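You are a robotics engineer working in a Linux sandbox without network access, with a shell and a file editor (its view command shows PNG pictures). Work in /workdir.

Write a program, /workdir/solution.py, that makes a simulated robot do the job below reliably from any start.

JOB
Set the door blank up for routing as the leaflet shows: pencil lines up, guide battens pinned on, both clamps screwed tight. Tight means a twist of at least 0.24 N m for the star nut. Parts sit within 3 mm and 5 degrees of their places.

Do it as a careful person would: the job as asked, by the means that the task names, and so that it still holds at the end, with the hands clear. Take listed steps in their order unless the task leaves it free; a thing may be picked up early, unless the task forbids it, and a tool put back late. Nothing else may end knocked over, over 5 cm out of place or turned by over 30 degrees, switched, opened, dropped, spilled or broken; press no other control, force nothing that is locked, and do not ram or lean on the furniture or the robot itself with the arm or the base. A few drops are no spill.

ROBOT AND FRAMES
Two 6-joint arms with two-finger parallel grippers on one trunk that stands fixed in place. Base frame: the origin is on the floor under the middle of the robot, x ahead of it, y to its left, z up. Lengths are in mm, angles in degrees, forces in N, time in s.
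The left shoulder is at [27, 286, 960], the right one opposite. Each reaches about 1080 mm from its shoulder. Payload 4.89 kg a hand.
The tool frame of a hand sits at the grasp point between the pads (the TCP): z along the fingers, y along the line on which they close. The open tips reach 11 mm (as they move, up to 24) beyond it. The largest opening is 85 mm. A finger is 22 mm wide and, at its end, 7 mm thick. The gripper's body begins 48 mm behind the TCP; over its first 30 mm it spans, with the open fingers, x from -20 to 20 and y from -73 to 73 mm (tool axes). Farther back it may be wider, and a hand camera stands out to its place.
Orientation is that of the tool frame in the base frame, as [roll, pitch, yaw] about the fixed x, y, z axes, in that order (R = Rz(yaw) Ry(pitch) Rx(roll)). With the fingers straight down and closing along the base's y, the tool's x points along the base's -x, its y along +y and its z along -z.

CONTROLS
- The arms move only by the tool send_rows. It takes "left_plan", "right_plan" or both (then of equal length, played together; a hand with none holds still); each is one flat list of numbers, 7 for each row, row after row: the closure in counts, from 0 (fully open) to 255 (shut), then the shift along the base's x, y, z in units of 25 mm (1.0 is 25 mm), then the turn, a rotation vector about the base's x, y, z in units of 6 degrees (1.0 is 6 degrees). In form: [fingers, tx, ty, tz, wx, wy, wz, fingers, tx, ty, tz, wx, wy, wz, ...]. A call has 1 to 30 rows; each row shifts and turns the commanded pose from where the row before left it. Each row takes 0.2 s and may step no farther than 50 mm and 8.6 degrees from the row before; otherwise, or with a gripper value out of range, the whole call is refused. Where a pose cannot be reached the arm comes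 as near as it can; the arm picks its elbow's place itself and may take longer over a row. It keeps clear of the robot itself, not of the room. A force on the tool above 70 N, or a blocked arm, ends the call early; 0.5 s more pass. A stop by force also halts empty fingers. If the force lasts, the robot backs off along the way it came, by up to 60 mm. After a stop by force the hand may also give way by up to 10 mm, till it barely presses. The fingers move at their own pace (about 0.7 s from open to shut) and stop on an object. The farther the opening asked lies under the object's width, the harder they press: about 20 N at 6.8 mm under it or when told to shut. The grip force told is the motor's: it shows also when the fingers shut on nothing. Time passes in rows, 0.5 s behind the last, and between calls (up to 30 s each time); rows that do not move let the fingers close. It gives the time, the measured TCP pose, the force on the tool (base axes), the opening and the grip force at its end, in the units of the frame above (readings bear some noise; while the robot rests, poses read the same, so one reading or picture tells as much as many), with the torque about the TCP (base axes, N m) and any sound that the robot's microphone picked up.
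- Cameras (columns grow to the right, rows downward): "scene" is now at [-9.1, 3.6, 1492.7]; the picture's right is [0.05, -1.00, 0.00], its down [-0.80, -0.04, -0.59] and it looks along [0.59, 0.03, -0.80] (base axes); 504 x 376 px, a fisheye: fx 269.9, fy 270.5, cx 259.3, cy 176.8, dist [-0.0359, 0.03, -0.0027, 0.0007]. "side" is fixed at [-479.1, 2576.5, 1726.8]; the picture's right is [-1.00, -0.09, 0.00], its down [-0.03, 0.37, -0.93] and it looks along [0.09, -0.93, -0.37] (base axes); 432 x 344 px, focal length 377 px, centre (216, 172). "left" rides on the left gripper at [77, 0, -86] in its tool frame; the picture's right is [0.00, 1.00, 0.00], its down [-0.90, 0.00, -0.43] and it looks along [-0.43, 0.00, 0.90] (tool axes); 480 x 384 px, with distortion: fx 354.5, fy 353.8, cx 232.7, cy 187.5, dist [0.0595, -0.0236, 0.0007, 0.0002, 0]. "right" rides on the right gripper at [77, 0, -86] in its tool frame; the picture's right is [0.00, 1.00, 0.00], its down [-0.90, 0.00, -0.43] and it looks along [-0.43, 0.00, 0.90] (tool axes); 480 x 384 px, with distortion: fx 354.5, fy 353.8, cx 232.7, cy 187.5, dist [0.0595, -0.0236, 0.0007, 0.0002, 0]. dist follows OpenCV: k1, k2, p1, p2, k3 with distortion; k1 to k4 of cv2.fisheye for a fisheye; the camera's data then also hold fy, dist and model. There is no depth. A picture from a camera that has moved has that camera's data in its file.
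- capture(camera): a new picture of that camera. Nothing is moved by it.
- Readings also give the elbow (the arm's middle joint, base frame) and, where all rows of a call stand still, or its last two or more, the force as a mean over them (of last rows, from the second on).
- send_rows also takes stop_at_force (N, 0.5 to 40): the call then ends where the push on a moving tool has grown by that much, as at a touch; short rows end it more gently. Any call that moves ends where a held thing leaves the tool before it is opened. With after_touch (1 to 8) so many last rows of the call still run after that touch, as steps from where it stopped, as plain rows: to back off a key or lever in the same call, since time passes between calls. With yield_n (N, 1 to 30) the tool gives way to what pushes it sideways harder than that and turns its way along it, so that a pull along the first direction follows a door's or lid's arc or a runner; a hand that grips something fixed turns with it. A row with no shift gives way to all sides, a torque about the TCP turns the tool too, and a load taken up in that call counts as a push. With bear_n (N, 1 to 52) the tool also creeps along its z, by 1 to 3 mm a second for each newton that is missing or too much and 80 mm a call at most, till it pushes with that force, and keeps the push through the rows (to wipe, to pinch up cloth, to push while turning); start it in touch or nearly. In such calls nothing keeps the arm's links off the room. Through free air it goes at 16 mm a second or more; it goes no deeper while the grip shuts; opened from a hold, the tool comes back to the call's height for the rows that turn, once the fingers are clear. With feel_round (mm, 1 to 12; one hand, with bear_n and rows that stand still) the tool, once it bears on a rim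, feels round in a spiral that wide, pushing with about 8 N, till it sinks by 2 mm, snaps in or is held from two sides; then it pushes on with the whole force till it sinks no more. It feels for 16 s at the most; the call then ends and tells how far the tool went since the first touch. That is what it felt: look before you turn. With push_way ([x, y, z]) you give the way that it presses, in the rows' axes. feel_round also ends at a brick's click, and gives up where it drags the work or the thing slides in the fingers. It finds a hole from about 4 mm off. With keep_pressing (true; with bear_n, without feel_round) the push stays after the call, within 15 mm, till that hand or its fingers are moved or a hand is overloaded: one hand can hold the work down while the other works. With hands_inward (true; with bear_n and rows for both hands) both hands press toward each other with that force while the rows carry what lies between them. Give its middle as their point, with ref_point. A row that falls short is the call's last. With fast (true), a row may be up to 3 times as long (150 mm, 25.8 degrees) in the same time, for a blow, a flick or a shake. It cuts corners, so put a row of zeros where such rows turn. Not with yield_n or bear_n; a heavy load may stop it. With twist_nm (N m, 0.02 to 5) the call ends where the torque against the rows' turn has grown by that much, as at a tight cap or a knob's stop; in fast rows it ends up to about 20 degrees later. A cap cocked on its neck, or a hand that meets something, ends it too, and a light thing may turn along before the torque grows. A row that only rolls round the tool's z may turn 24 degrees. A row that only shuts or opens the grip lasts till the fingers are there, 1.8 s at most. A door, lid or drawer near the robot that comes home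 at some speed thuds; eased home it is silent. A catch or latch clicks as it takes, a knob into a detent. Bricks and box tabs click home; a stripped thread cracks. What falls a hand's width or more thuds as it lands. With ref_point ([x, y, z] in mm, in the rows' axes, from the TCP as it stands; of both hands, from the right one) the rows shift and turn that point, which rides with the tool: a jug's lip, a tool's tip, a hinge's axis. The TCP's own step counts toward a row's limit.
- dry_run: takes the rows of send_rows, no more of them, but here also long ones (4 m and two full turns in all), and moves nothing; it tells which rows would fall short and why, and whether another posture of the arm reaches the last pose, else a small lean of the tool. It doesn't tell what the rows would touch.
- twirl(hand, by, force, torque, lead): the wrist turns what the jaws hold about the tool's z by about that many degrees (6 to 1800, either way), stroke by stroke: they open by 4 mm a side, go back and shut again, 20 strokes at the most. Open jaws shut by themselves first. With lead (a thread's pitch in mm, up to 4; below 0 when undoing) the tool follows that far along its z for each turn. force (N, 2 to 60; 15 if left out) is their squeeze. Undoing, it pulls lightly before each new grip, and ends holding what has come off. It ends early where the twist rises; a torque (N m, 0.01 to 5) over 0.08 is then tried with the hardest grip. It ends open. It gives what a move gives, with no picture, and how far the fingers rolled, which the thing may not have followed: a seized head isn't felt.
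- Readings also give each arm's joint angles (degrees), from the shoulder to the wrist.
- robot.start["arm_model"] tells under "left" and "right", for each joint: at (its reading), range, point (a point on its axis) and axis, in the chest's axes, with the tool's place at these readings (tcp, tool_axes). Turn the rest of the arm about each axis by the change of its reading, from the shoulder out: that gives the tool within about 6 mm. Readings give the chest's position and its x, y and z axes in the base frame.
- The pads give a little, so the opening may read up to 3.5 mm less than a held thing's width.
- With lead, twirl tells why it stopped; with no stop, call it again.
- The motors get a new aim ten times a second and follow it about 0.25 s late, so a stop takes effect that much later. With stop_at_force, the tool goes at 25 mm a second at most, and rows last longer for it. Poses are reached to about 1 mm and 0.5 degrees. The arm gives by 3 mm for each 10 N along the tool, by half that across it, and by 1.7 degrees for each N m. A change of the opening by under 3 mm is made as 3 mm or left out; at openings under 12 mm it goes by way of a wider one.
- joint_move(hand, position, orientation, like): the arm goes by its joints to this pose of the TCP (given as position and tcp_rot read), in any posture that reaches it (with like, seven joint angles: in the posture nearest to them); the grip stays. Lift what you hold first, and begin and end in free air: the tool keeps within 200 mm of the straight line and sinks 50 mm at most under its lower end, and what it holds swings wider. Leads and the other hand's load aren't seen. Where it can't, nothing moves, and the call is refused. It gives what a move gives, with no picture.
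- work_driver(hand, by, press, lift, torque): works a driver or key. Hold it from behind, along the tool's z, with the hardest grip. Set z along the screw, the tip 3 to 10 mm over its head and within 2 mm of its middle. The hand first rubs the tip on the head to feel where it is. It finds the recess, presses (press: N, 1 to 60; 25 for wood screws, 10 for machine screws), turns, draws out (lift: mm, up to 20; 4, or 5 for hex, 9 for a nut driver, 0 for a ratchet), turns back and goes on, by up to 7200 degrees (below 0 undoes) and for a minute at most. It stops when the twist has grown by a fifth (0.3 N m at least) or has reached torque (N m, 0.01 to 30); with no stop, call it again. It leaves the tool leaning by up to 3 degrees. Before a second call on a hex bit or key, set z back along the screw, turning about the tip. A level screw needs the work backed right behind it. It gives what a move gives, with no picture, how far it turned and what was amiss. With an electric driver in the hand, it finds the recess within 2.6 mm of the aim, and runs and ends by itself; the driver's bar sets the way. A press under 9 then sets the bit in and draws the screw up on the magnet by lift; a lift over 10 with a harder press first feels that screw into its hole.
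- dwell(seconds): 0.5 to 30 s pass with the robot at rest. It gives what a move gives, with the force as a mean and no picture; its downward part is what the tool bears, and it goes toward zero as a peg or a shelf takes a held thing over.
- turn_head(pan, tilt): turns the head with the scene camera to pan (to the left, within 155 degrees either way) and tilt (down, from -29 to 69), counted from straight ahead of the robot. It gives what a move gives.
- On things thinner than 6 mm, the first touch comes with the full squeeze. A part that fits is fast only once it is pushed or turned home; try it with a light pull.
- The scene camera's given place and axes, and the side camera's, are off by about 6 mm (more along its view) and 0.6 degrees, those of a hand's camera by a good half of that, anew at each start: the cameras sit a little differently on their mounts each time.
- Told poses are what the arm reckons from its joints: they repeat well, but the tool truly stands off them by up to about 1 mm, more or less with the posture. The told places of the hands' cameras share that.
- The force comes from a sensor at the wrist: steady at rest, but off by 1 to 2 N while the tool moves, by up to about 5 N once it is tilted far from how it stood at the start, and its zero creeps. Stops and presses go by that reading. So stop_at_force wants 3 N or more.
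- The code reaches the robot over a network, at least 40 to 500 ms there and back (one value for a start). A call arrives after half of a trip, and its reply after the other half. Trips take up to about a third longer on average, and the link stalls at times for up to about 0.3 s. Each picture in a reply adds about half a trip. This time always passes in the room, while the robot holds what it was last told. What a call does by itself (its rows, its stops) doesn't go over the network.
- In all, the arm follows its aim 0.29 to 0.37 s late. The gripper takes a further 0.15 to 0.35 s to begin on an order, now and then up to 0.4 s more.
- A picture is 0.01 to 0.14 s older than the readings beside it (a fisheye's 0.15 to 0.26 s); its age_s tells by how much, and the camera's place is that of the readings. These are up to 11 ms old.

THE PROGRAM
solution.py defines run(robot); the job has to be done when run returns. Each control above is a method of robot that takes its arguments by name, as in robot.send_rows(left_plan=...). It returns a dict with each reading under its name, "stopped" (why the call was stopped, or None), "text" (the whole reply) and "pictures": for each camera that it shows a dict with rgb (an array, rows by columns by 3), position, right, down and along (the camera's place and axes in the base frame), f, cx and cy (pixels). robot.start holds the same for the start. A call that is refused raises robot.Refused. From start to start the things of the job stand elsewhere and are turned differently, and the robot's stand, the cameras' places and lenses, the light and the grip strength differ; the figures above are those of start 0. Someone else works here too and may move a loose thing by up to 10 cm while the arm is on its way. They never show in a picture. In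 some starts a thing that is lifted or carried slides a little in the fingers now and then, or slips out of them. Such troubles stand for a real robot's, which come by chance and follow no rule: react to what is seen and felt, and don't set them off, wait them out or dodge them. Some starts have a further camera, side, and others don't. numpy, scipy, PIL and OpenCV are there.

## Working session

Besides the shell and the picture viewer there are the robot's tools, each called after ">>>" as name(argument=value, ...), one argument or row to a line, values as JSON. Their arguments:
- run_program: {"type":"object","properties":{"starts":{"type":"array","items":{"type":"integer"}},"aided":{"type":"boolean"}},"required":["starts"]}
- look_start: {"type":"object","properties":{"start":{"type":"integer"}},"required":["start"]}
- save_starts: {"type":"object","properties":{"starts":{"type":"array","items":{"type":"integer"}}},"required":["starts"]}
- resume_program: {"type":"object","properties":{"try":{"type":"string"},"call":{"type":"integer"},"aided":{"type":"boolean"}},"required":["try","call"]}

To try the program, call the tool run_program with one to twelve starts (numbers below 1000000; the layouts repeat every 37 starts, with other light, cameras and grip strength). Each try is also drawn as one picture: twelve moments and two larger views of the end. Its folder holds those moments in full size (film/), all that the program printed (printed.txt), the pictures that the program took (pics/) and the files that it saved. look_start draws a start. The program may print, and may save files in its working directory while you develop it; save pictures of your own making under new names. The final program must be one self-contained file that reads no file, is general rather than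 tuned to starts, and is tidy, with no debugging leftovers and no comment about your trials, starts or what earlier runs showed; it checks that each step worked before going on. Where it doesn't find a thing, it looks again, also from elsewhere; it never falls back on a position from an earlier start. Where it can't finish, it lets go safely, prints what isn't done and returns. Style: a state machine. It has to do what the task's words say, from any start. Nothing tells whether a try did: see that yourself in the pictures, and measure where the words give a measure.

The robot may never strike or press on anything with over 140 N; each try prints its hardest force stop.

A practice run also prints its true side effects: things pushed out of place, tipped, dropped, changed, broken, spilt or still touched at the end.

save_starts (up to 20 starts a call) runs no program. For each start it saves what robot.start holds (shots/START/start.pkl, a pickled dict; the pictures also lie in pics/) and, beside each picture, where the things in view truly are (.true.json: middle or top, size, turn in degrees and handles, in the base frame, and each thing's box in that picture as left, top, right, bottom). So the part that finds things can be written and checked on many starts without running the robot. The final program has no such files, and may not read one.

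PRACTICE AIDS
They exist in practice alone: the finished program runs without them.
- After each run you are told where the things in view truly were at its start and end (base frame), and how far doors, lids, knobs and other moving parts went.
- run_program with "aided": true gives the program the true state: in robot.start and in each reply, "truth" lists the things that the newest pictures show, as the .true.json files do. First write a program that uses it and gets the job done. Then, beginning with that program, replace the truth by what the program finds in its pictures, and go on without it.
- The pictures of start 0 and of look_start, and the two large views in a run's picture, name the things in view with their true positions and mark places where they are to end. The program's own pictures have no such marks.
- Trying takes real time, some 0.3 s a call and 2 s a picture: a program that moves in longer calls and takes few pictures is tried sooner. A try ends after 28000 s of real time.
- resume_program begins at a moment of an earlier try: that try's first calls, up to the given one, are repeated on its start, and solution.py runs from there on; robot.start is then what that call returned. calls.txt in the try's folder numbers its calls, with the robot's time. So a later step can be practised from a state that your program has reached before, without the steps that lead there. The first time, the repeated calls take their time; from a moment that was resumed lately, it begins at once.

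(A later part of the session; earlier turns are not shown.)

```bash
cd /workdir && sed -n 291,545p src/h_job.py; cat src/x_exp.py src/y_resume.py src/z_drop.py; cat build.sh sub.py mkresume.py
```

```text
        thing, known = self.move.thing, view.tool * self.held
        pose, support = fit_in_hand(thing.kind, view, known, self.bench.without(thing).models())
        note("in hand", off(pose, known), "%.2f" % support)
        if support > 0.55:
            self.held = view.tool.inv() * pose

    def over_seat(self, inward, height, offset=(0, 0)):
        """The tool's pose that has the held part at a point of its way into the seat."""
        move = self.move
        toward = -np.sign(move.seat.p) * ((0, 1, 0) if move.thing.kind is SHORT else (1, 0, 0))
        return self.bench.jig * move.target.moved(inward * toward + (*offset, height)) * self.held.inv()

    def carry(self):
        kind = self.move.thing.kind
        if kind is not PIN:
            self.feel_load(self.arm.look())
        inward, height = WAYS_IN[kind][0]
        if not self.travel(self.over_seat(inward, height + 4)):
            raise Setback("there was no way to the seat of the " + kind.name)
        return self.insert if kind is PIN else self.seat

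    def sight_seat(self):
        """Measures the held part and the jig afresh from where the hand hovers."""
        move, arm, bench = self.move, self.arm, self.bench
        view = arm.look()
        self.feel_load(view)
        others = bench.without(move.thing).models()[1:] + [(move.thing.kind.shape, view.tool * self.held)]
        jig, support = fit_pose(JIG.shape, self.jigs[arm.hand], [view], (0.4, 0.4, 0.3, 0, 0, 0.1), others, 4.0)
        note("jig", off(jig, self.jigs[arm.hand]), "%.2f" % support)
        bench.jig = jig if support > 0.6 else self.jigs[arm.hand]
        relief, last = Relief(bench.without(move.thing)), self.over_seat(*WAYS_IN[move.thing.kind][-1])
        if not relief.reaches(arm.hand, last, 0.0) or not relief.room(last.raised(1.5), move.grip.width):
            raise Setback("the %s has slid too far in the fingers" % move.thing.kind.name)

    def feel_about(self, middle, radius):
        """Bears lightly on a part that has caught and circles round the middle, so that it drops in."""
        z, rows = self.arm.pose.p[2], []
        for i in range(24):
            size, angle = radius * min(1.0, (i + 2) / 14, (23 - i) / 3), i * np.pi / 3.5
            swing = turn("z", 0.3 * size * np.sin(1.7 * angle))
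            rows.append(Pose((*(middle.p[:2] + size * np.array([np.cos(angle), np.sin(angle)])), z), swing @ middle.R))
        self.arm.send(rows, bear_n=5.0, push_way=PRESS_DOWN)

    def lower(self, inward, height):
        """Takes the held part to the next point of its way in; tells whether it got there."""
        arm, goal = self.arm, self.over_seat(inward, height)
        if arm.pose.p[2] < goal.p[2] + 1.5:
            return arm.go(goal, step=3.0)
        for radius in (1.2, 2.2, None):
            went = arm.go(goal, step=2.0, stop_at_force=4.5)
            note("   ", height, went, off(arm.pose, goal), arm.force)
            self.keep_hold()
            if arm.pose.p[2] < goal.p[2] + 1.2:
                return True
            if radius is None or self.move.thing.kind is NUT:
                return False
            self.feel_about(goal, radius)
            note("felt", arm.reply["stopped"], off(arm.pose, goal), arm.force)

    def is_down(self):
        """Whether all of the held part has come down to where it is to be let go."""
        self.keep_hold()
        move, view = self.move, self.arm.look()
        self.feel_load(view)
        kind = move.thing.kind
        place = (self.bench.jig * move.target).raised(WAYS_IN[kind][-1][1])
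        miss = place.local(view.tool(self.held(kind.skin))) - kind.skin
        note("miss", miss.min(0), miss.max(0))
        return miss[:, 2].max() < CAUGHT[kind]

    def seat(self):
        kind, arm = self.move.thing.kind, self.arm
        (inward, height), *way = WAYS_IN[kind]
        for _ in range(3):
            self.sight_seat()
            arm.go(self.over_seat(inward, height - 2), step=6.0)
            if all(self.lower(*point) for point in way) and kind is SHORT:
                self.feel_about(self.over_seat(0.3, 0), 1.1)
            if self.is_down():
                return self.release
            note("CAUGHT")
            arm.go(arm.pose.at_height(self.over_seat(inward, height + 4).p[2]), self.over_seat(inward, height + 4), step=12.0)
            self.keep_hold()
        raise Setback("the %s would not go into its seat" % kind.name)

    def insert(self):
        """Tries the pin's tip in its hole, then a little nearer and farther as the camera sees it."""
        arm = self.arm
        ahead = self.bench.jig.R.T @ unit(arm.pose.R[:, 2] * [1, 1, 0])
        for shift in (0, -2.5, 2.5, -5, 5):
            self.sight_seat()
            over, entered, deep = (self.over_seat(0, height, shift * ahead[:2]) for height in (28, 21, 11))
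            arm.go(over, step=4.0)
            went = arm.go(entered, step=1.0, stop_at_force=3.5) and arm.go(deep, step=2.0, stop_at_force=6.0)
            note(shift, went, off(arm.pose, deep), arm.force)
            if self.is_down():
                return self.release
            note("CAUGHT")
            arm.go(arm.pose.at_height(over.p[2] + 7), step=8.0)
            self.keep_hold()
        raise Setback("a pin would not go into its hole")

    def release(self):
        move = self.move
        move.thing.pose, move.placed, self.held = self.bench.jig * move.target, True, None
        self.arm.grip(move.release)
        self.withdraw()
        return {PIN: self.push_home, NUT: self.screw}.get(move.thing.kind, self.check)

    def push_home(self):
        """Presses on the pin's head with the lower corner of the shut fingertips."""
        move, arm = self.move, self.arm
        place = self.bench.jig * move.target
        home = Pose(place((0, 0, 14)), (place * move.grip.pose).R) * Pose((-11, 0, -tip_reach(0)))
        if not self.travel(home.raised(34), 0.0):
            raise Setback("there was no way to the pin's head")
        arm.go(home.raised(18))
        went = arm.go(home.raised(-4), step=2.0, stop_at_force=10.0)
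        note("pushed", went, arm.pose.p - home.p, arm.force)
        if arm.pose.p[2] > home.p[2] + 1.0:
            arm.send([arm.pose] * 10, bear_n=25.0, push_way=PRESS_DOWN)
            note("pushed harder", arm.pose.p - home.p, arm.force)
        self.withdraw()
        return self.check

    def screw(self):
        """Twirls the nut down its stud until the twist rises; one that has bound too high is first undone a little."""
        move, arm = self.move, self.arm
        home = self.bench.jig * move.target * move.grip.pose
        if not self.travel(home.raised(HOVER), move.release):
            raise Setback("there was no way to the nut")
        arm.go(home.raised(24))
        for _ in range(6):
            arm.go(home.raised(np.clip(arm.pose.p[2] - home.p[2], 0, 7)), step=4.0, stop_at_force=5.0)
            by, lead = (-720, -PITCH) if self.tight else (1800, PITCH)
            arm.reply = self.robot.twirl(hand=arm.hand, by=by, force=15, torque=TIGHTENING_TORQUE, lead=lead)
            arm.asked = arm.opening
            note(arm.reply["stopped"], arm.pose.p - home.p)
            self.tight = by > 0 and "twist" in (arm.reply["stopped"] or "")
            if self.tight:
                break
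        arm.grip(move.release)
        self.withdraw()
        return self.check

    # -------- checking

    def sight(self, thing, seat, views, spread=70.0):
        """A part as the views show it, about a seat or round where it was, and how far it is aside from and over the seat."""
        rest, kind, fits = self.bench.without(thing), thing.kind.proper, [Thing(thing.kind, thing.pose)]
        if seat:
            others = rest.models()
            jig, _ = fit_pose(JIG.shape, self.jigs[self.arm.hand], views, (0.6, 0.6, 0.4, 0, 0, 0.1), others[1:] + [thing.model], 4.0)
            starts = [(kind, flat(0, 0, z) * spin) for z in ((0, 7, 13) if kind in (PIN, NUT) else (0,)) for spin in kind.rests[:4]]
            starts += [(kind.postures[1], flat(0, 0, z)) for z in (0, 8) if kind in (LONG, SHORT)]
            freedom = (2, 2, 2, 1, 1, 8) if kind is NUT else (2, 2, 2, 0.7, 1.5, 1)
            fits += [Thing(posture, *fit_pose(posture.shape, jig * seat * start, views, freedom, others)) for posture, start in starts]
        if views and not self.tight and ranked(fits)[0].support < 0.85:
            fits += ranked(locate(kind, views, rest, thing.pose, spread))[:1]
        seen = ranked(fits)[0]
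        note("SIGHT", kind.name, kind.postures.index(seen.kind), off(seen.pose, jig * seat) if seat else seen.pose, np.array([fit.support for fit in fits[1:]]))
        return (seen, *(misfit(kind, seen.pose, jig * seat) if seat and seen.kind is kind else (np.inf, np.inf)))

    def review(self, views):
        """Seated parts that have been knocked aside count as loose again, with those that lie on them."""
        bench = self.bench
        for thing in [t for t in bench.things if t.seat and t.kind in (LONG, SHORT, BAR) and t is not self.move.thing]:
            above = [t for t in bench.over(thing.kind, thing.seat) if t.seat] if thing.seat else ()
            if (thing.seat and not any(t.kind in (PIN, NUT) for t in above)
                    and colour_share(thing, views, bench.without(thing).models())[0] > 0.6):
                seen, aside, _ = self.sight(thing, thing.seat, views)
                if seen.support > 0.75 and aside > ASIDE[thing.kind] and norm(seen.pose.p - thing.pose.p) > 1.5:
                    note("KNOCKED", aside)
                    thing.kind, thing.pose = seen.kind, seen.pose
                    for loosened in [thing] + above:
                        loosened.seat = None

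    def inspect(self):
        self.review(self.look_round(self.bench.jig((0, 0, 30)), 380.0))
        return self.check

    def check(self):
        """Looks where the part has come to rest: in its seat, part way in, or somewhere about."""
        move, bench, thing, kind = self.move, self.bench, self.move.thing, self.move.thing.kind.proper
        seat = move.seat if move.seat and norm(thing.pose.p[:2] - (bench.jig * move.seat).p[:2]) < 60 else None
        sure, sightings = min(FOUND[kind], 0.65 if move.placed else 1.0), []
        for distance, spread in ((200.0 + 0.5 * kind.size[0], 70.0), (320.0 + 0.4 * kind.size[0], 110.0), (480.0, 150.0)):
            views = self.look_round(thing.pose.p, distance)
            sightings.append(self.sight(thing, seat, views, spread))
            seen, aside, over = max(sightings, key=lambda sighting: sighting[0].support)
            if seen.support > sure:
                break
        bench.things = bench.without(thing).things
        if seen.support < sure - 0.08:
            raise Setback("the %s was not found again" % kind.name)
        thing.kind, thing.pose = seen.kind, seen.pose
        bench.things.append(thing)
        self.review(views)
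        if aside < ASIDE[kind] and over < PROUD[kind] and (self.tight or kind is not NUT):
            thing.pose, thing.seat, self.tries = seen.pose if kind is NUT else bench.jig * seat, seat, 0
            bench.failed_grips.clear()
        elif aside < ASIDE[kind] and (kind is NUT or kind is PIN and bench.failed_grips[move.grip.family] < 2):
            self.tries += 5
            bench.failed_grips[move.grip.family] += 1
            return self.screw if kind is NUT else self.push_home
        return self.choose

    # -------- setbacks and the end

    def recover(self):
        if not self.jigs:
            self.tries += 6
            return self.survey
        if self.move:
            self.bench.failed_grips[self.move.grip.family] += 1
        if self.held is not None and self.holding():
            return self.lay_down
        fell, self.held = self.held and self.arm.pose * self.held, None
        self.withdraw()
        if fell:
            note("FELL", fell)
            self.move.thing.pose = fell.at_height(min(fell.p[2], self.bench.table + 60))
        return self.check if fell else self.choose

    def give_up(self):
        """Sets down whatever is held where the hand is."""
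        print("Gave up:", self.trouble)
        arm, held, self.held = self.arm, self.held, None
        if held is not None:
            arm.go(arm.pose.at_height(self.bench.table), step=4.0, stop_at_force=4.0)
            arm.grip(self.move.opening)
        self.withdraw()
        return self.park

    def park(self):
        self.use("left")
        self.use("right")
        return self.report

    def report(self):
        for kind in ORDER:
            missing = len(kind.seats) - sum(t.kind is kind and t.seat is not None for t in self.bench.things)
            if missing:
                print("Not done: %d x %s" % (missing, kind.name))
        return None


def run(robot):
    job = Job(robot)
    job.run(job.find_wall)


import pickle,time,traceback
SHOTS=[]; CALLS=[0]; LOG=[]
np.set_printoptions(precision=2,suppress=True,linewidth=170)
def _dev_look(self,tag=''):
    r=self.robot.capture(camera=self.hand); p=dict(r['pictures'][self.hand]); v=View(p,self)
    p.update(tag=tag or STATE[0],cam=self.hand,tcp=(self.pose.p,self.pose.R),opening=self.opening,truth=r.get('truth'),mount=(self.mount.p,self.mount.R),job=snapshot(JOB[0])); del p['rgb']
    SHOTS.append(p); v.index=len(SHOTS)-1; v.truth=r.get('truth'); note('#%d'%v.index)
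    return v
Arm.look=_dev_look
STATE=['']; JOB=[None]; SNAPS={}
KINDS={k.name+'*'*i:p for k in ORDER+(BLOCK,REST) for i,p in enumerate(k.postures)}; KNAME={p:n for n,p in KINDS.items()}
pk=lambda p: None if p is None else (p.p,p.R)
def snapshot(j):
    b=j.bench
    return dict(table=b.table,wall=b.wall,front=b.front,jig=pk(b.jig),jigs={h:pk(p) for h,p in j.jigs.items()},mounts={h:pk(a.mount) for h,a in j.arms.items()},held=pk(j.held),
      things=[(KNAME[t.kind],pk(t.pose),None if t.seat is None else t.kind.seats.index(t.seat)) for t in b.things],kind=j.move and KNAME[j.move.thing.kind])
def restore(j,d,maps):
    b=j.bench; b.table,b.wall,b.front,b.jig=d['table'],d['wall'],d['front'],Pose(*d['jig']); j.jigs={h:Pose(*p) for h,p in d['jigs'].items()}
    for h,a in j.arms.items(): a.mount=Pose(*d['mounts'][h])
    b.things=[]
    for n,p,s in d['things']:
        t=Thing(KINDS[n],Pose(*p)); t.seat=None if s is None else t.kind.seats[s]; b.things.append(t)
    b.clutter,b.backdrop=maps[0].astype(np.float32),maps[1]
def note(*a):
    if len(a)==1 and hasattr(Job,str(a[0])):
        STATE[0]=a[0]
        if a[0]=='choose': SNAPS[CALLS[0]]=snapshot(JOB[0])
        LOG.append('\n[%s@%d]'%(a[0],CALLS[0]) if a[0]=='choose' else '[%s]'%a[0]); return
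    LOG.append(' '.join('%.2f'%x if isinstance(x,float) else str(x) for x in a)+';')
def off(a,b): return '%s%s'%((a.p-b.p).round(1),to_rotvec(a.R@b.R.T).round(2))
class Counted:
    def __init__(s,r): s._r=r
    def __getattr__(s,n):
        f=getattr(s._r,n)
        if n in('start','Refused'): return f
        def g(**k): CALLS[0]+=1; return f(**k)
< truncated lines 289-315 >
...t>U}>^ots!nn_XMBvnuB(+pU_~)#5HS_4zx{qx2{Mx?$EpjvA6|cRH#dM<kR{@B4}B+{9Aa?Ao%ORXIo5Zq?MT7I&$s&)<O_rAGnK4YLPw%#dWe(=i1(GNFum-%nKMCYI7>*Ou+9$~nq*tEP6fxJyla{tk30Jqmzs*m@wx4oS8<9b1s263VFe{X}(cVkvEQZQ0JMoTF^FYHC-DyVTU@??8{zqX6iJZ3lAPkYu~laRoUhp^SRpPgLh7meOX|mhG&{Im&jcrgpWsOHF<L4)iEJ3V?3dejvvWNwzy3Uyx%H%Bc7KM0IXrDQ$Lb+0Lq*qinZoYFCT9)YRwiK#$U+0O*Dt2XexYWV_P|1vxIEjC$WsROcp^(q`9|?X1c<%66-!cD1-mO@00j^e7z)fNt1%ASVt<wmY3zkmD1|sQ3Lub#7uQZFX(h&Z?ZFY`1D^SBtyU)aUO&kJ6(6=!RVea?+4wyVFSpIU%8pdf!h}=O&iYX4jVOtjamccB`g#wYW=7ef|z~DLo2+ZrF7oCl5)sJDpsR6BEj)_x(h5Zel5Ic5T_ts+^;2w`yuvi@Vg+=kGv|(xU+AhB*V7KP1`iG`}DxC6rO``-$q@#8TSq+OnNhIY-%U)zq#Qcd4n*-+}J;!<|Qm0$^P2K9B`NlI>0l3UYEn8TG!OsLo9+rOmD_+gX)!l<ihc?P_tCn)>`5=uvtU0Nt?1Ku#T!Y<D`fAoCN-sQ3Lub#7uQZFX(h&Z?ZFY`1D^SBtyU)aUO20O*Fj2C`^KvfXJ>K^7#GQSbYS>fFRq+U(l0omDwU*>2U;t`>Kxsn6d50MHG44`lI>WV_Sif}EOAM!oN6vpjWfVkvEQZQ0JMoTF^FYHC-DyVTU@?*IVkhJ6OIWJt2zX-PpAC6rO``<aoa&P^<(&8{umS(S5??N&|gYH^pE`urUL0Nt?fK$Z?kwmU5?$l`=D>U}?3<f(HLOKG!f%XU`f9A&#zQ@dK+rKUcA2LM1f>^G3*Lz3-I%L}q3p^SRp&#XLkZel5Ic5T_ts+^;2w`yuvi@Vg+=kEXj=!X3VvT{hW-Dzb(mL`-@@B5jZr_N0*rOmD_+gX)!l<ihc?P_tCiqGEx0MIQ54CIU<$#$nR3bH(*jC$YC)_LmO#8TSq+OnNhIY-%U)zq#Qcd7XN9RL8`a^OJD9FlBzI<p`v6UwOf{cM}3&P^<(&8{umS(S5??N&|gYH^o}&))$6&@BfI<g6jdcBiunaz;WK^}e6&^VGSCrL@_#Wjm{Kj<VgVsa-AZQt|ma006q>;DLN%NV47O69qXlp^SRp&yIQO+{9Aa?Ao%ORXIo5Zq?MT7I&%m{2c%Q-Ezo4&KZ(ycRHsaXC;(T@B7&~Po0}sN}F9<wzDedDBG=?+STGN6`#KY0H9mu4&>Y+$#$o63-XDCGU|OlyX2{J6H95cYs+?4<s4<ZRa3iK+@<34cK`r%%V7gKZ%DG;>AZrRlTb#z?`PLMb#7uQZFX(h&Z?ZFY`1D^SBtw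;eEtpqfNnW_AghKX+nrVw<lKZZ>U}?R^3=JBrL@_#Wjm{Kj<VgVsa-AZQt|ma006q>h=E)*B-!qCQ9;g2D5Ku@vwNO8H?fp9yS8j+RnAeiTQ#+-#a${se+K|Sw;VZ;i-#oJoh~lOs)RD?eLs8TsdE!cX|rp~c2?yaWxG{VyIS0(;`4U^0CdYy1G!{Kvfb&Df?SkPM!oN6uRL{bVkvEQZQ0JMoTF^FYHC-DyHtGs4gi2|Ic6Z24oS8<U0RTf6UwOf{p_8m&P^<(&8{umS(S5??N&|gYH^o}&))$6&@IOfWX+IdyVIJ2T#`^mz3*qAJaukjDQ$Lb+0Lq*qinZoYFCT9RDAvp0Dx{eZXlNpNwzy(R**{*%Bc7K?3<^~O)RC&t}WYHm2;HsR!!|{ahHnE-vI#7EyoY!@*&A~r^^enCZUXa-_L$|>fFRq+U(l0omDwU*>2U;t`>Kx`1~CJ0NrxJK&}{)Y<Ie%AeSYSQSbZNKTn;TSW25+Teh<*=P28)n%dRkE)}1@0|1~~P8`UULz3-IR~F>*gfi-VKL_Nga}!Hxvun$CR^=RJyH!)WTHK}L^LGFMbjwKtxoSwV-RY`=T#-;lz3=D1JaukjDQ$Lb+0Lq*qinZoYFCT9RDAvp0Dx{ec_3F0Nwzy(U63mi%Bc7K9F(WdO)RC&t}WYHm2;HsR!!|{ahHnE-vI#7E%OI*&5&ff(=`RTDxr*e-_OB$>fFRq+U(l0omDwU*>2U;t`>Kx`1~CJ0Nt`+AlD8_wmV&0kgF5QsQ3LGlBdp1ETzq^E!$a@bCm5?P3>xNmx|Bd0RYe~rw-)0A<1^9>k4vBLK*eGpSgMJ+{9Aa?Ao%ORXIo5Zq?MT7I&%m{2c%Q-LhyP*AGdyJ6&IpYZJ<-_x&7}r_N0*rOmD_+gX)!l<ihc?P_tCiqGEx0MIRq2Xe!ZWV_Q11-UMvjC$YC;d$!Z#8TSq+OnNhIY-%U)zq#Qcd7XN9RL8`vSc7P4oS8<-B^(86UwOf{Tz{}&P^<(&8{umS(S5??N&|gYH^o}&))$6&@D>`a?_AxyVFetxgnv9df(5HdFtH6Qrhg=vYk~qN7-)G)UFnHsrdXI007;xd>}UuNwz!PT#y?R%Bc7K9F?ceO)RC&t}WYHm2;HsR!!|{ahHnE-vI#7Eh`6d%aCNd(=7$LDWQyd-_J35>fFRq+U(l0omDwU*>2U;t`>Kx`1~CJ0NrxNKyDq9Y<Ie~AU7wJQSbXXHcy?KSW25+Teh<*=P28)n%dRkE)}1@0|1~~&K$^XLz3-Iw-w};gfi-VKgZ>%a}!Hxvun$CR^=RJyH!)WTHK}L^LGFMbjw)-SvMrv?zFBTw<eTP@B2AEPo0}sN}F9<wzDedDBG=?+STGN6`#KY0H9kwF_7DbB-@>CFUV~PWz_qAPRLW|CYI7>*Ou+9$~nq*tEP6fxJ$+7?*IVkmU9Mj$B<;Z(;Wp_mrzE%@8`rkb#7uQZFX(h&Z?ZFY`1D^SBtw;eEtpqfNnW=Aa@Q)wmaQfklPc=sQ3Mxl&8*3ETzq^E!$a@bCm5?P3>xNmx|Bd0RYe~=MChpA<1^9y9#ngLK*eGpOf>{xrwE;*|lXmt8$LA-KwcwE$&kB`8xmrx?!_Cs|IrSkYu~l-37Tbp^SRp&-^@fZel5Ic5T_ts+^;2w`yuvi@Q{O{tf_uZkUnhqJi8qB-!qCPeJZVD5Ku@vmj5Mn^;PlU0b%ZD(5KMt(w}^;w}}RzXJfE8@9-E@j&h!l5BUnw;*>Xlu_^dIW<q6n^;PlU0b%ZD(5KMt(w}^;w}}RzXJfE8)oIXWFYqqNwz!PSCD%W%Bc7KEXq^oCYI7>*Ou+9$~nq*tEP6fxJ$+7?*IVkhS_;89mxGdlI>3S7v$cAGU|Oli}TdEiKVpJwPic2a*ndys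;ONq?o#pjI{*N>Ve33=2J*m=WV_P?1-UPwjC$YCl00>8VkvEQZQ0JMoTF^FYHC-DyHtGs4gi2|*f!5)19@;rvfb&yg4~}_M!oN6X`VVav6MEuwrpor&QZ2oHMOh7T`E3*2LM1fY@g@yfjl%M+3xgEK^{mbqu%$kJWrjQSW25+Teh<*=P28)n%dRkE)}1@0|1~KcFc3dKpq~FY<GINAP**#QSbX%nWxT8ETzq^E!$a@bCm5?P3>xNmx|Bd0c74&5&*`-&UvmJ$Rk6N?M{yr<e`Kz>U}?F<f(HLOKG!f%XU`f9A&#zQ@dK+rQ-8<0D2TaH|&z<s)0N@B-!rtXh9xMD5Ku@b7r18H?fp9yS8j+RnAeiTQ#+-#a${se+P7{6EzV4(y(ius|WJfkYu~lV+DC6p^SRp&sllu+{9Aa?Ao%ORXIo5Zq?MT7I&%m{2ic2=}`dPFelG719^N%vfb(Nf;^f~M!oOn6M5>~#8TSq+OnNhIY-%U)zq#Qcd7XN9iT_)Q2^brd!B0t^2Cs2yVDZ|c`Tufdf(4EdFtH6Qrhg=vYk~qN7-)G)UFnHsrdXIphxLZ0Nt=hp6dqk<d9^$(~|{xJfVzw-_N;u>fFRq+U(l0omDwU*>2U;t`>Kx`1~E9N9j=j-LO}l>j(1GkYu~lQw4b<p^SRp&v|+3+{9Aa?Ao%ORXIo5Zq?MT7I&%m{2ic2=}`dPuy>vt2J-ZfWV_ST1$i=|jC$YCsyuaWVkvEQZQ0JMoTF^FYHC-DyHtGs4$!0YD1dI*C(n%od1gqm-RYTvJe5#Jz3=CuJaukjDQ$Lb+0Lq*qinZoYFCT9RDAvp(4+JyfNt0~&rJh)c1W__>Dhujolr)-@8{w?b#7uQZFX(h&Z?ZFY`1D^SBtw;eEts5qjV{NZrCr+%>#LENV47Oxq>{CP)5D)=aM{iZel5Ic5T_ts+^;2w`yuvi@Q{O{tnQi^eBMww^_*kd2SiV^FxyDPR|$Q*@QCceLt7xsdE!cX|rp~c2?yaWxG{VyIS0(;`4WaE~Q5SjK3Kn2jsbRATJC_wmZF0kmnN0sQ3M>$y4VhmeOX|mhG&{Im&jcrgpWsOU38!06j{N0vLZ=gdCXXwt-CaUYcxo8usz{YpG<^`+hFVQ|Bg@(q`9|?X1c<%66-!cD1-m#pmw;T}qDv7=N=u4$8A`Ae;AInrwF(_VM^@sbtjqelE{b=O&iYX4jVOtjamccB`g#wYW>g=kEYLN{<2<f3rgl&U5=fX7*m1Y<HSjkcosc>U}>~<f(HLOKG!f%XU`f9A&#zQ@dK+rQ-8<fG(v=0gS(`Lk`Jv$3V91y)@bGv}HjyPbj0__j6^QIybSDHoLZLXI0Kowp%r|tHoU^K7R-3QF;`>_}eyQZk{^_vQ_V;$#$o$3NkaHjC$YCRe9>%#8TSq+OnNhIY-%U)zq#Qcd7XN9iU6;Q2^s_`;f!(+%=Hdy_Y82on{wg%Y-uOeLq*{sdE!cX|rp~c2?yaWxG{VyIS0(;`4Wa9;HVCjK3X24$pJ<K(^_<G}-R7O+mIwD5Ku@b4{K)H?fp9yS8j+RnAeiTQ#+-#a${se+TGMdKAF;+d1TjJogM_yWUHa?M~YjWOhOs^}e5L^VGSCrL@_#Wjm{Kj<VgVsa-AZQt|maK#$U+0LI@gAxGx9cOX0TUYcxo+MyuZB$QF_`?)Spots!nn_XMBvnuB(+pU_~)#5G{pT7fiDLo2c{OuZYRG#|=vQzJ+$#$om3bI{78TG!O>+{sPiKVpJwPic2a*ndys;ONq?o#pjJ3x=pqX5R=oRDMk+&_?=doNA4JMCPM9TLi@_x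;?Er_N0*rOmD_+gX)!l<ihc?P_tCiqGExx|A*jF#dKAIX2G&0~ywpvfZhuN9~kQM!oOn#yoXyVkvEQZQ0JMoTF^FYHC-DyHtGs4$!0YD1h;|N62w`9vsNdz4m6*`+jc9Q|Bg@(q`9|?X1c<%66-!cD1-m#pmw;T}qDv7=L?(9G~Z*fwZ|tje6hD&3WqF#8TSq+OnNhIY-%U)zq#Qcd7XN9iT_)Q2^s_?~oJnJUoy#_oz|t`?)1goBuaXCvDlzs+^;2w`yuvi@Q{O{tnQk^eBMww@=84c^(-^n|s5k_x;?Orz<_GE!$a@bCm5?P3>xNmx|Bd0eX}k1u*{h4LK>#qXTJkZy5EypW7z-=}M0pw{2~@AKz5ZpT+0z09{I#0vLb$g`Aw{v4OPtu085~KkFv?(MsC6txfmio9g+q`1~E9N9j=j<8S|v`FS26NSp84qu%#(`$RuliEPa0&*JlUfG(v+0gS%`LKftCVjyk4*N%GM&m9x}XaKS?pFfMw-vN4*9tAM|4h%Up&yxdb^SyS|`+n}6=tl#PTAs@T^e8<FVC)?fvMA3}18MVpcGUZR?waVw&0p$xF3(RD(4+Jyfbn;5$l^Rt52Vfa*-`KNxqG4?H-D+)xja8rK$p^^0LI@TAxrW+GmtjlXGgv7=bnjv-2A1E=koki0X<5O0vLaDLzd=wb|B;M?@uery%YVo`AZ$o<@u=s=u!aV@34^Nd7c}{IQ;w5igMpXKW_d~$8&jpssMTv!1y~nWM!V`2Qtq0-TNo{ar2itp3C!71!$s60kCNu5pqVJ7X~uU_uU63`f>A@I-bk(Qw7kY0LI^uA!p{9c<~K5V}0L!aH1bKf2rfSJU>-{Cb|>=o7PbwXXV+v_hQERzWdNbKW_d~$8&jpssMTv!1y~R<P&*j_Fl|5-*+FL=*P`p>WH5zKodPmmjc+djtw~{&z8LxGtT$iM<)7l;}<;&(4zqOQ5+X?Zl0}rFJ_$YxsOit<Hj#~6fjO*3V==L_>lAR%<jFIalYq1Hqnn8zvxkb9tFUU;)IY@dA8}jm~p=6K0eWp8^7pLz&Ld&05+WyLoUj*UGK$=^F8;8iGJMpMUMjXC;)yGCxu*`XNTU48RvWMlN0^8@rxb>j8m5aVADA{<dQr)^<K<4-*cau=*Nv;^e8}&0^mn6KjhLpUAgBzJ<*RFzvxlGICUuiHk}0_Yw~pEp8L#1KW_Y@M*(^i06&UTLoUnHm3!{96aBdHiyj4xQ<nl@(^(X9d7iG^bDx{&$Bkd~C_s+_;774I<cd69x#vDV(T^Ly=utpQUFyf}VE}A8OG2*9)0KPf3lsgg@rxb>=urUtD3*p?m8UcJ+&pglqDKKK^(g;LA3%F754k!|SMIr+=W*i~JqpmH0GO`LLRN-clcy{9+?jdY_(hKb#;Hr`Q~;aCjF2-zuFcbxd+wHb-1tS00`w>VrfZ9kGefS+)0KPfR(ag`MUMi;u~Pw1uUR2yg<PMfEBD;ldEEF#j{@{40H$kp$R|Q>$kUa3?lyVc_(hKb^e6zPYwM76LT=2{m3!`XdEEF#j{@{40H$l(kaI(B%F~s5?hbj}_(hKb#<54~QULYZKIFWRoAY$#p1V^XH-6Eh06hwT>Dn=5Rmd%Q+<-;&C}2Fg6ae+vIpm^{Tl2U9i|A2+9tA+TT|zDnxh;<yu!tT7j7OIOpgy~XToSS_j~lRv9tG%80F;{(a%srzdE9_S^e8}&0-)UPA!|bJ$m0eqqDKLG6aeM+2)Qie&OC0wB6<{{O94=BuaL__?#kl^ETTsNdK3WV_71rs<nBCfz#@7SFg{%hfO_l`a%IRpdE9_S^e8}&0-)T!Ay<Xmo5u}UM2`Z-r%M4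)kNrZf4!JLn8?cBT1?W)#l-ob#nvnbRxB-jkQNZ~0C|wGm9tVV68}dLNH((Jx3eckfD0g7Ubs-PtaRV07qk!@1QUGjx2ZdZ8@=zW(U=ckE(4zn-cW}rJArI$q0~XPvfbr^50Bn4RgxnbNNFFy}5j_gfqW~y3H{_;}NAtJ=i|A3ncy%cNHon6`ZVq`Yj~lRv9tG%80F*mC<d%@f^SA+v=uv<!1wgqYLT(LtB99xeh#m##Q2>-XGUT?9C-b-gi|A3n_;o1&Hm;*W)`dKk#|>CSj{@{40LmQ`a(l?rdE9_S^eABbx)cB#*RdgYggleS4Om2v0`w>V${iPSXUMa8+<-;&C}8}$6aX97@gaAGJeS7}SVWHk^e6zzoe*+&$n$yJfJO8uVElTNE(Nf0ofvXY$P0PgfJO8uK#u~T+({w#hD`MOaRV07qk!@3QUGi`Cx_e@vU#r`H((Jx3eckfC^tXk{*alye%ydX^eA9FyA%K$&w`K#LbmMn;|46EM*(^i0Od{%c`#(FUO#TYB6<{{O94=BQOH9fvwQux0gLESfF1=vxy2z5hiud9#|>CSj{?TGO98NPED3oeWV>EJZondX6re`|P;P0+qai!=`f&pm(W3x83V?FULmms+sn?Giu!tT7=urTaTN(0rh?}p79tDhlp8{axI3whV5I0{DJqpmH0I257kS9ajd`0vqVElWOE(Nf0oE7p^h?}p79tG%8095mdkf%f3d`0vqpc`EZfFIvEA<u-k`HJXKfF1=vHRpyr8{+0GqDKMU=u!au_|6M?F2v1OM2`aWC;+Ni74m$Do3Dr-1$3iJ0r2CyDCC6@H(wDw3eckfsOI93iQa^puZSK6bfilG@Z-BAWb@wUZoVRV6re`|P|>9!GkY`Ld`0vq001gl6S8G*OE+H;JqiGTiY^P;s<)M!uZSK606;~Ths^HHcJmd{qW}P?=!%eSdfT}9is(@Q0915k$acN$+<Zm!C;$K|x+-Lc-VScQB6<`602N&wvQuv-H(wDw3IKqLt_gAL715&r0I2TT5Vu|tJqiGT>aGiM>lM+X005}&`VhBX5j_e3fa-1taqAV)qW}P??#2+eUJ*SC0D$Ul3UTWd(W3wWsP5(vw_XuF3IKrWZV7Sg715&r0I2TP5Vu|tJqiGT>TU~h>lM+X005|NU5Hz+h#mz1Ky|l=xb=$YQ2+o`cSnd@uZSK606=wjhPd^L=urRwRCia1Td#;71pq*GcZaz3is(@Q091ERh+D6S9t8kEb@zt2^@`|G002~XUx-_;h#mz1Ky~+rxb=$YQ2+o`_dtkSuZSK606=vQhPd^L=urRwRQFJbTd#;71pq*G4~Mw*is(@Q095x#h+D6S9t8kEb&rO)^@`|G0030?ScqG%h#mz1Ky{CYxb=$YQ2+o`_e6+WuZSK606=w5hPd^L=urRwRQFVfTd#;71pq*GPlvemis(@Q095x(h+D6S9t8kEb<c*l^@`|G0030?T!>q*h#mz1Ky}ZDxb=$YQ2+o`_d<wUuZSK60Khc#Cfs^O^e6xTreX8m=5D<rdK3Tv(=f9))2&xTj{*Q-8n*0h>DDWvM*#pZ4O{iLa_be*qW}PyhS|N@ZoMLU6aWCzuuX3pw_XuF3IKp<*siyoTd#;71pvS_?9ki6tye^k0svqdcIxfq)+?e%0RS)!ZoDFT6aWBvl!zV$0DvAPqDKJ$pht=5Q2+qwQ6i#80RZSxBBDnD0H8;S=urRw=uski6aWBvl!zV$0DvAPqDKJ$pht;_9t8lPM~R3Y1pt5^C89?G0H8;S=urRw=u!W_UAsq37y#oqoG1uAf;Vs~^a`a@gBd(RrX0Yrt6IVF&EBEAATHj>(HmH`Qd}w>O#OPEKa{l4rAU6fP&0QF008bNGj|jK0PZL=b4LLH;EpnLM*#rfjxuvc0RZ5RGIK`(0N{=?b4LLH;EpmgcN74CJIc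)5Q2+qAqs-h<006k7%-m4`0Jx*f+))4kxTDP6Q2+qAqs+`51pwfVGBbA+008bNGj|jK0PZL=cN72s?kF>N6aWD3C^K_M0RXt8%*-7H0DwEn%pC;)fIG^}9R&b@JIc%*1pt6M%FG=F0DwEn%-m4`0PZL=b4LLH;EpnLM*#rfjxuvc0RZ5RGIK`(0N{=?b4LLH;EpmgcN72s?kF>N6aWD3C^L5y008bNGj|jK0PZL=cN72s?kF>JM*#r1qs+`51pt6M%FG=F0DwEn%pC;)fIG^}9R&b@JIc%*1pt6M%FNtR008bNGjm4)0N{=?b4LLH;EpnLM*#rfjxuvc0RZ5RGBbA+0DwEn%-m4`0Jx*f+))4kxTDP6Q2+qAqs-h<006k7%-m4`0Jx*f%pC;);EpmgcN72s?kF>N6aWD3C^L5y008bNGj|jK0PZL=cN72s?kF>JM*#rfjxuvc0RZ5RGIK`(0N{=?b4LLH;EpnLM*#rfjxsZM6aaub%FNtR006k7%-m4`0Jx*f+))4kxTDP6Q2+qAqs-h<006k7%*-7H0N{=?Gj|jK0PZL=cN72s?kF>N6aWD3C^L5y008bNGjm4)0Jx*f%pC;)fIG^}9R&b@JIc%*1pt6M%FG=F0DwEn%pC;)fIG^}+))4k?kF>JM*#rfjxuvc0RZ5RGIK`(0N{=?b4LLH;EpnLM*#rfjxsZM6u@a!FZ+k+M^R48S(Xf<oR6Xxoh<Dxo88aWFv`WGQ9Q-?{rl(5N%|Ifp1-a)c3-k&^Xud1k5${B6aWAK00000000000000000000000000000000000000000000000000000000000000000000000000000000000000000000000000000000000000000000000000000000000000000000000000000000000000000000000000000000000000000000000000000000000000000000000000000000000000000000000000000000000000000000000000000000000000000000000000000000000000000000000000000000000000000000000000000000000000000000000000000000000000000000000000000000000000000000000000000000000000000000000000000000000000000000000000000000000000000000000000000000000000000000000000000000000000000000000000000000000000000000000000000000000000000000000000000000000000000000000000000000000000000000000000000000000000000000000000000000000000000000000000000000000000000000000000000000000000000000000000000000000000000000000000000000000000000000000000000000000000000000000000000000000000000000000000000000000000000000000000000000000000000000000000000000000000000000000000000000000000000000000000000000000000000000000000000000000000000000000000000000000000000000000000000000000000000000000000000000000000000000000000000000000000000000000000000000000000000000000000000000000000000000000000000000000000000000000000000000000000000000000000000000000000000000000000000000000000000000000000000000000000000000000000000000000000000000000000000000000000000000000000000000000000000000000_`CGS;q&%80MIA^INqo_oVK9=Xp}|)aG#Az&!CR-sV9I&X%v7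)-EyP;tAxKj1E5hF1)xzHb?N_W0-#YErBMJHrBeVJrBNCMpiyWPfJSK)fJSMQMgeG)MgeG49q(QB(I^0o(kK9p(kP7r&?t=p&?t@4DFBT^qX0BYqX0BYqcjRYqcjRYqclpR05l4X0?;Up0#GN7(kK9p(kK9p(kP7r&?tOL0gciqjRMdpjnXIpjnXIpjnXKM0?;Up0?;Up(kK9pLZbjQN}~WYN~1IiK%+DYK%+EDqX0AtjRH7lqtGY-jnXIpjY6XUG)kiYGzyIZ&?qztK%+DYK%>wo0FBZp0F6SU05l4X0?;Up0?;Tl3P7VY3P7XKC;*K@qX3OUqX0AtjRMdpjRMdpGzvhYGzvhY&?o?nLZbjQN}~WY3XKBLD2)QpC^QN{qtGY-jnXIpjY6XUG)kiYGzyIZ&?qzt&?qztK%>wo0FBZp0F6SU05nRY05l4X0?;Tl3P7JU3P7XKC;*MpC;*K@qX0AtjRMdpjRMdpGzvhYGzvhY&?o?nLZbkULZbjQ3XKBLD2)QpC^QN{qcjRYqtGY-jY6XUG)kiYGzyIZ&?t=pP$)DCK%>wo0FBZp0F6SU05nRY05l4X0?;Tl3c$NxqX0AtjRMdpjRMdpGzvhY&?rEo&?o?nLZbjQN}~WY3XKBLD2)QpC^QN{qtGY-jnXIpjY6XUG)kiYGzyIZ&?qztK%+DYK%>wo0FBZp0F6SU05l4X0yGMZ0?;Tl3P7VY3P7XKC;*MpC;*K@qX0AtjRMdpjRMdpGzvhYGzvhY&?o?nLZbjQN}~WY3XKBLD2)QpC^QN{qtGZoqtGY-jY6XU6iTB2GzyIZ&?t=p&?qztK%>wo0FBZp0F6SU05nRY05l4X0?;Tl3P7VY3P7XKC;*MpC;*K@qX0AtjRG_ZjRMdpGzvhYGzvhY&?o?n!lxC`C^QN{qtGY-jnXIpjY6XUG)kiYGzyIZ&?qztK%+DYK%>wo0FBZp0F6SU05l4X0`TV7C;*K@qX0BYqX0AtjRMdpGz!otGzvhY&?o?n(kK9pLZbjQN}~WY3XKBLC^QN{qcjRYqtGY-jnXIpjY6XUGzyIZ&?t=p&?qztK%+DYK%>wo0F6SU0F6SU05l4X0?;Up0?;Tl3P7VY3P7XKC;*K@qX0BYqX0AtjRMdpjRMdpGzvhY&?o?n(kK9pLZbjQN}~WY3XKBLC^QPtC^QN{qtGY-jnXIpjY6XUG)kiYGzyIZ&?qztK%+DYK%>wo0FBZp0F6SU05l4X0?;Up0?;Tl3P7VY3P7XKC;*K@qX3OUqX0AtjRMdpjRMdpGzvhY&?rEo&?o?nLZbjQN}~WY3XKBLD2)QpC^QN{qtGY-jnXIpjY6XUG)kiYGzyIZ&?qztK%+DYK%>wo0FBZp0F6SU05l4X0yGMZ0?;Tl3P7VY3P7XKC;*MpC;*K@qX0AtjRMdpjRMdpGzvhYGzvhY&?o?nLZbjQN}~WY3XKBLD2)QpC^QN{qtGZoqtGY-jY6XUG)kiYGzyIZ&?t=p&?qztK%>wo0FBZp0F6SU05nRY05l4X0?;Tl3P7VY3P7XKC;*MpC;*K@qX0AtjRG_ZjRMdpGzvhYGzvhY&?o?n!lxC`C^QN{qtGY-jnXIpjY6XUG)kiYGzyIZ&?qztK%+DYK%>wo0FBZp0F6SU05l4X0`TV7C;*K@qX0BYqX0AtjRMdpGz!otGzvhY&?o?n(kK9pLZbjQN}~WY3XKBLC^QN{qcjRYqtGY-jnXIpjY6XUGzyIZ&?t=p&?qztK%+DYK%>wo0F6SU0F6SU05l4X0?;Up0?;Tl3P7VY3P7XKC;*K@qX0BYqX0AtjRMdpjRMdpGzvhY&?o?n(kK9pLZbjQN}~WY3XKBLC^QPtC^QN{qtGY-jnXIpjY6XUG)kiYGzyIZ&?qztK%+DYK%>wo0FBZp0F6SU05l4X0?;Up0?;Tl3P7VY3P7XKC;*K@qqqvy!~P-qQ4C`gk6&sO*Bt'

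# dev: lets go of parts on the way, to practise finding and taking them again
TRIES_PER_PART=16
_send=Arm.send; _rng=np.random.default_rng(); _dropped=Counter()
DROP_KINDS={STRIP:0.4,DOOR:0.5,LONG:0.6,SHORT:0.6,PIN:0.5,BAR:0.7,NUT:0.8}
def _drop_send(self,poses,**options):
    j=JOB[0]
    if j.held is not None and STATE[0] in('carry','lay_down') and not options and len(poses)>6:
        key=(j.move.thing.kind,sum(t.seat is not None for t in j.bench.things))
        _dropped[key]+=1
        if _dropped[key]==1 and _rng.random()<DROP_KINDS.get(key[0],0):
            k=int(_rng.integers(1,len(poses)-3)); asked=self.asked; note('INDUCED',k,len(poses))
            rows=[]; last=self.pose
            for i,pose in enumerate(poses[:min(k+4,30)]):
                w=asked if i<min(k,26) else j.move.grip.width+7
                rows+=[float(np.clip((85-w)*3,0,255)),*(pose.p-last.p)/25,*to_rotvec(pose.R@last.R.T)/6]; last=pose
            self.reply=self.robot.send_rows(**{self.hand+'_plan':[float(v) for v in rows]})
            _send(self,[self.pose]*2)
            return False
    return _send(self,poses,**options)
Arm.send=_drop_send
#!/bin/bash
# usage: build.sh [extra files]
cat src/[a-w]_*.py "$@" > solution.py && python3 -m py_compile solution.py && wc -l solution.py
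def sub(f,a,b):
    f='src/'+f; s=open(f).read(); assert s.count(a)==1,(f,a,s.count(a)); open(f,'w').write(s.replace(a,b))
def between(f,a,b,new):
    f='src/'+f; s=open(f).read(); i=s.index(a); j=s.index(b,i) if b else len(s); open(f,'w').write(s[:i]+new+s[j:])
import sys,pickle,zlib,base64
SN,maps=pickle.loads(zlib.decompress(open(sys.argv[1]+'/snaps.pkl','rb').read())); c=int(sys.argv[2])
plain=lambda x: x.tolist() if hasattr(x,'tolist') else {k:plain(v) for k,v in x.items()} if isinstance(x,dict) else type(x)(plain(v) for v in x) if isinstance(x,(list,tuple)) else x
open('src/y_resume.py','w').write('RESUME[0]=%r\n'%base64.b85encode(zlib.compress(pickle.dumps((c,plain(SN[c]),maps)),9)))
```

```bash
cd /workdir && sed -n 40,64p src/x_exp.py; cat t26.py; cat dev.py; ls runs | tail -40 | tr '\n' ' '
```

```text
_init=Job.__init__
def _dev_init(self,robot): _init(self,robot); JOB[0]=self
Job.__init__=_dev_init
RESUME=[None]
_jrun=Job.run
def _dev_run(self,state):
    if RESUME[0] is None: return _jrun(self,state)
    import zlib,base64
    call,d,maps=pickle.loads(zlib.decompress(base64.b85decode(RESUME[0]))); restore(self,d,maps); CALLS[0]=call
    r=self.robot.dwell(seconds=0.5)
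    for a in self.arms.values(): a.reply=r; a.asked=a.opening
    self.arm=max(self.arms.values(),key=lambda a:norm(a.pose.p-PARKED[a.hand].p))
    _jrun(self,self.choose)
Job.run=_dev_run
_run=run
def run(robot):
    t0=time.time()
    try: _run(Counted(robot))
    except Exception: print(traceback.format_exc()[-900:])
    finally:
        b=JOB[0].bench; import zlib
        pickle.dump(SHOTS,open('shots.pkl','wb')); open('snaps.pkl','wb').write(zlib.compress(pickle.dumps((SNAPS,(b.clutter.astype(np.int16),b.backdrop)))))
        import re
        text=re.sub(r'\[ +','[',re.sub(r' +',' ',' '.join(LOG))); open('log.txt','w').write(text)
        print('seated',sum(t.seat is not None for t in b.things),'calls',CALLS[0],'real %.0f'%(time.time()-t0),[l[8:60] for l in LOG if l.startswith('SETBACK')][:8],'caught',sum(l.startswith('CAUGHT') for l in LOG))
exec(open('dev.py').read())
import sys,time
def plan_all(b):
    log=[]
    for k in ORDER:
        for seat in k.seats:
            for n in range(4):
                if not b.loose(k): break
                m=best_move(b,b.loose(k),seat)
                if m is None: log.append('FAIL %s %s'%(k.name,[(t.pose.p.round()[:2],round(t.pose.yaw)) for t in b.loose(k)])); b.things.remove(b.loose(k)[0]); break
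                st=stance(m.tool).round(); 
                if m.seat is None or m.cost>4: log.append('%s%s:%s c%.1f t%d s%d o%d'%('>%d/%d/%d'%(m.grip.family[1],m.grip.steer,m.distance) if m.distance else '~' if m.seat is None else '',k.name.split()[-1 if k not in(LONG,SHORT,DOOR) else 0],m.hand[0],m.cost,st[1],st[2],m.opening))
                if m.seat is None: m.thing.pose=m.target or m.shoved(m.distance)[1]; continue
                if k is DOOR: b.things.append(Thing(REST,m.thing.pose.at_height(740)))
                m.thing.pose=b.jig*m.target; m.thing.seat=seat; break
    return log
if __name__=='__main__':
  ims=[]
  for R in sorted(glob.glob('runs/014_*'),key=lambda r:int(r.split('start')[1])):
    b=load_bench(R,call=min(pickle.loads(zlib.decompress(open(R+'/snaps.pkl','rb').read()))[0])); t0=time.time()
    im=mapimg(b); cv2.putText(im,R.split('start')[1],(5,25),0,.8,(255,255,255),2); ims.append(cv2.resize(im,None,fx=.7,fy=.7,interpolation=cv2.INTER_AREA))
    log=plan_all(b); print(R,'%.0fs'%(time.time()-t0),' | '.join(log),flush=True)
  grid(ims,'v/a.png',3)
import pickle,glob
for _f in sorted(glob.glob('src/[a-g]_*.py')): exec(compile(open(_f).read(),_f,'exec'))
np.set_printoptions(precision=2,suppress=True,linewidth=170)
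class FakeArm:
    def __init__(s,p,mount=None): s.pose=Pose(*p['tcp']); s.opening=p.get('opening',85.2); s.mount=mount or MOUNT; s.hand=p['cam']
def mkview(p,mount=None):
    v=View(p,FakeArm(p,mount or (Pose(*p['mount']) if 'mount' in p else None))); v.truth=p.get('truth'); return v
def overlay(v,items,f=3,others=(),mask=False):
    im=cv2.resize(v.rgb.astype(np.uint8)[:,:,::-1],None,fx=f,fy=f,interpolation=cv2.INTER_CUBIC)
    if mask:
        cs,_=cv2.findContours(cv2.resize(v.hidden.astype(np.uint8),None,fx=f,fy=f,interpolation=0),0,2); cv2.drawContours(im,cs,-1,(255,0,255),1)
    for sh,pose in items:
        t=Trace(v,sh,pose,others)
        for u in t.pixels: cv2.circle(im,tuple(((u+.5)*f-.5).round().astype(int)),1,(0,255,0),-1)
    return im[::-1,::-1].copy()
def grid(ims,name,cols):
    H=max(o.shape[0] for o in ims);W=max(o.shape[1] for o in ims)
    ims=[cv2.copyMakeBorder(o,0,H-o.shape[0],0,W-o.shape[1],0) for o in ims]
    while len(ims)%cols: ims.append(ims[0]*0)
    cv2.imwrite(name,np.vstack([np.hstack(ims[i:i+cols]) for i in range(0,len(ims),cols)]))
def shots(run):
    import os
    S=pickle.load(open(run+'/shots.pkl','rb'))
    if 'rgb' in S[0]: return S
    F=[f for f in sorted(glob.glob(run+'/pics/*.png'),key=lambda f:int(os.path.basename(f).split('_')[0])) if int(os.path.basename(f).split('_')[0])>0 and ('left' in f or 'right' in f)]
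    for s,f in zip(S,F[len(F)-len(S):]): s['rgb']=cv2.imread(f)[:,:,::-1].copy()
    return S
NAMES={'door blank':DOOR,'backing strip':STRIP,'long guide batten':LONG,'short guide batten':SHORT,'guide pin':PIN,'clamp bar':BAR,'star nut':NUT,'guide pin block':BLOCK}
def centre(t): return t.pose((0,0,-6)) if t.kind is PIN else t.pose((0,0,t.kind.size[2]/2))
def alltruth(V):
    T=[]
    for v in V:
        for t in (v.truth or []):
            if t['name'] in NAMES and not any(u['name']==t['name'] and norm(np.array(u['centre'])-t['centre'])<4 for u in T): T.append(t)
    return T
def compare(things,T):
    out=[];used=set()
    for t in T:
        c=[(norm(centre(u)-t['centre']),i) for i,u in enumerate(things) if u.kind is NAMES[t['name']]]
        d,i=min(c,default=(99,-1))
        if d>8: out.append('MISS %s %s'%(t['name'],t['centre']))
        else:
            used.add(i)
            if d>1.6: out.append('off %s %s'%(t['name'],(centre(things[i])-t['centre']).round(1)))
    return out+['EXTRA %s'%u for i,u in enumerate(things) if i not in used]
def mapimg(b):
    h=Relief(b).layers[1]; im=cv2.applyColorMap(np.clip(np.sqrt(h)*15,0,255).astype(np.uint8),cv2.COLORMAP_TURBO); im[:,int(b.wall-MAP_CORNER[1])]=255; im[int(b.front-MAP_CORNER[0])]=255
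    return cv2.resize(im[200:950,100:1650][::-1,::-1],None,fx=.5,fy=.5,interpolation=cv2.INTER_AREA)
import zlib
KINDS={k.name+'*'*i:p for k in ORDER+(BLOCK,REST) for i,p in enumerate(k.postures)}
def load_bench(run,d=None,call=None):
    SN,maps=pickle.loads(zlib.decompress(open(run+'/snaps.pkl','rb').read()))
    d=d or SN[call]
    b=Bench(d['table'],d['wall']); b.front=d['front']; b.jig=Pose(*d['jig'])
    for n,p,s in d['things']:
        t=Thing(KINDS[n],Pose(*p)); t.seat=None if s is None else t.kind.seats[s]; b.things.append(t)
    b.clutter,b.backdrop=maps[0].astype(np.float32),maps[1]
    return b
012_start28 012_start29 012_start3 012_start33 012_start5 012_start6 013_start11 013_start12 013_start17 013_start22 013_start24 013_start26 013_start28 013_start29 013_start3 013_start33 013_start5 013_start6 014_start11 014_start33 014_start40 014_start42 014_start49 014_start54 014_start59 014_start6 014_start61 014_start66 015_start66 016_start59 017_start59 018_start1 018_start10 018_start15 018_start2 018_start4 018_start7 018_start8 018_start9 019_start1 
```

```bash
cd /workdir && time python3 t26.py 2>&1 | cut -c1-330
```

```text
runs/014_start6 6s ~long:r c4.6 t8 s0 o42 | short:r c6.0 t0 s0 o30 | ~pin:l c4.1 t0 s0 o24 | ~pin:r c5.1 t8 s0 o24 | ~nut:r c2.0 t0 s0 o52
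runs/014_start11 4s ~pin:l c5.5 t0 s0 o58 | ~pin:l c5.6 t0 s0 o25 | ~nut:r c2.0 t0 s0 o52 | ~nut:r c2.7 t15 s0 o52
runs/014_start33 6s long:r c6.0 t30 s0 o42 | >90/0/100short:r c7.5 t30 s0 o0 | ~nut:r c2.0 t0 s0 o52
runs/014_start40 14s >90/0/60short:r c6.8 t30 s0 o0 | ~pin:l c4.7 t8 s0 o24 | ~pin:l c7.6 t-8 s0 o32 | ~nut:r c2.0 t0 s0 o52
runs/014_start42 13s ~long:r c6.8 t-8 s-7 o32 | >0/0/120long:l c13.7 t15 s-20 o0 | ~long:r c6.1 t0 s0 o42 | pin:l c4.7 t-38 s0 o20 | ~nut:r c2.0 t0 s0 o52
runs/014_start49 11s >90/0/80short:r c7.5 t30 s0 o0 | ~pin:l c4.4 t15 s0 o32 | ~pin:l c8.4 t8 s0 o25 | ~nut:r c2.0 t0 s0 o52 | ~nut:r c2.2 t8 s0 o52
runs/014_start54 10s ~long:r c5.1 t8 s0 o42 | ~short:r c6.7 t-8 s-7 o32 | ~short:r c7.4 t15 s-7 o32 | ~pin:l c5.4 t0 s0 o32 | ~pin:l c6.7 t-8 s0 o32 | ~nut:r c2.0 t0 s0 o52
runs/014_start59 11s ~pin:r c4.2 t0 s0 o24 | ~pin:l c5.2 t0 s0 o20 | ~pin:l c6.9 t8 s0 o32 | ~pin:l c8.0 t0 s0 o32 | ~nut:r c2.1 t0 s0 o52
runs/014_start61 10s ~pin:l c2.3 t0 s0 o32 | ~pin:r c8.7 t0 s0 o25 | ~nut:r c2.0 t0 s0 o52 | ~nut:r c2.9 t-15 s0 o52
runs/014_start66 13s ~pin:l c3.3 t15 s0 o25 | ~pin:l c6.7 t-8 s0 o17 | ~pin:r c8.0 t15 s0 o32 | ~nut:r c2.0 t0 s0 o52 | ~nut:r c2.2 t8 s0 o52
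real	1m39.804s
user	1m33.617s
sys	0m2.429s
```

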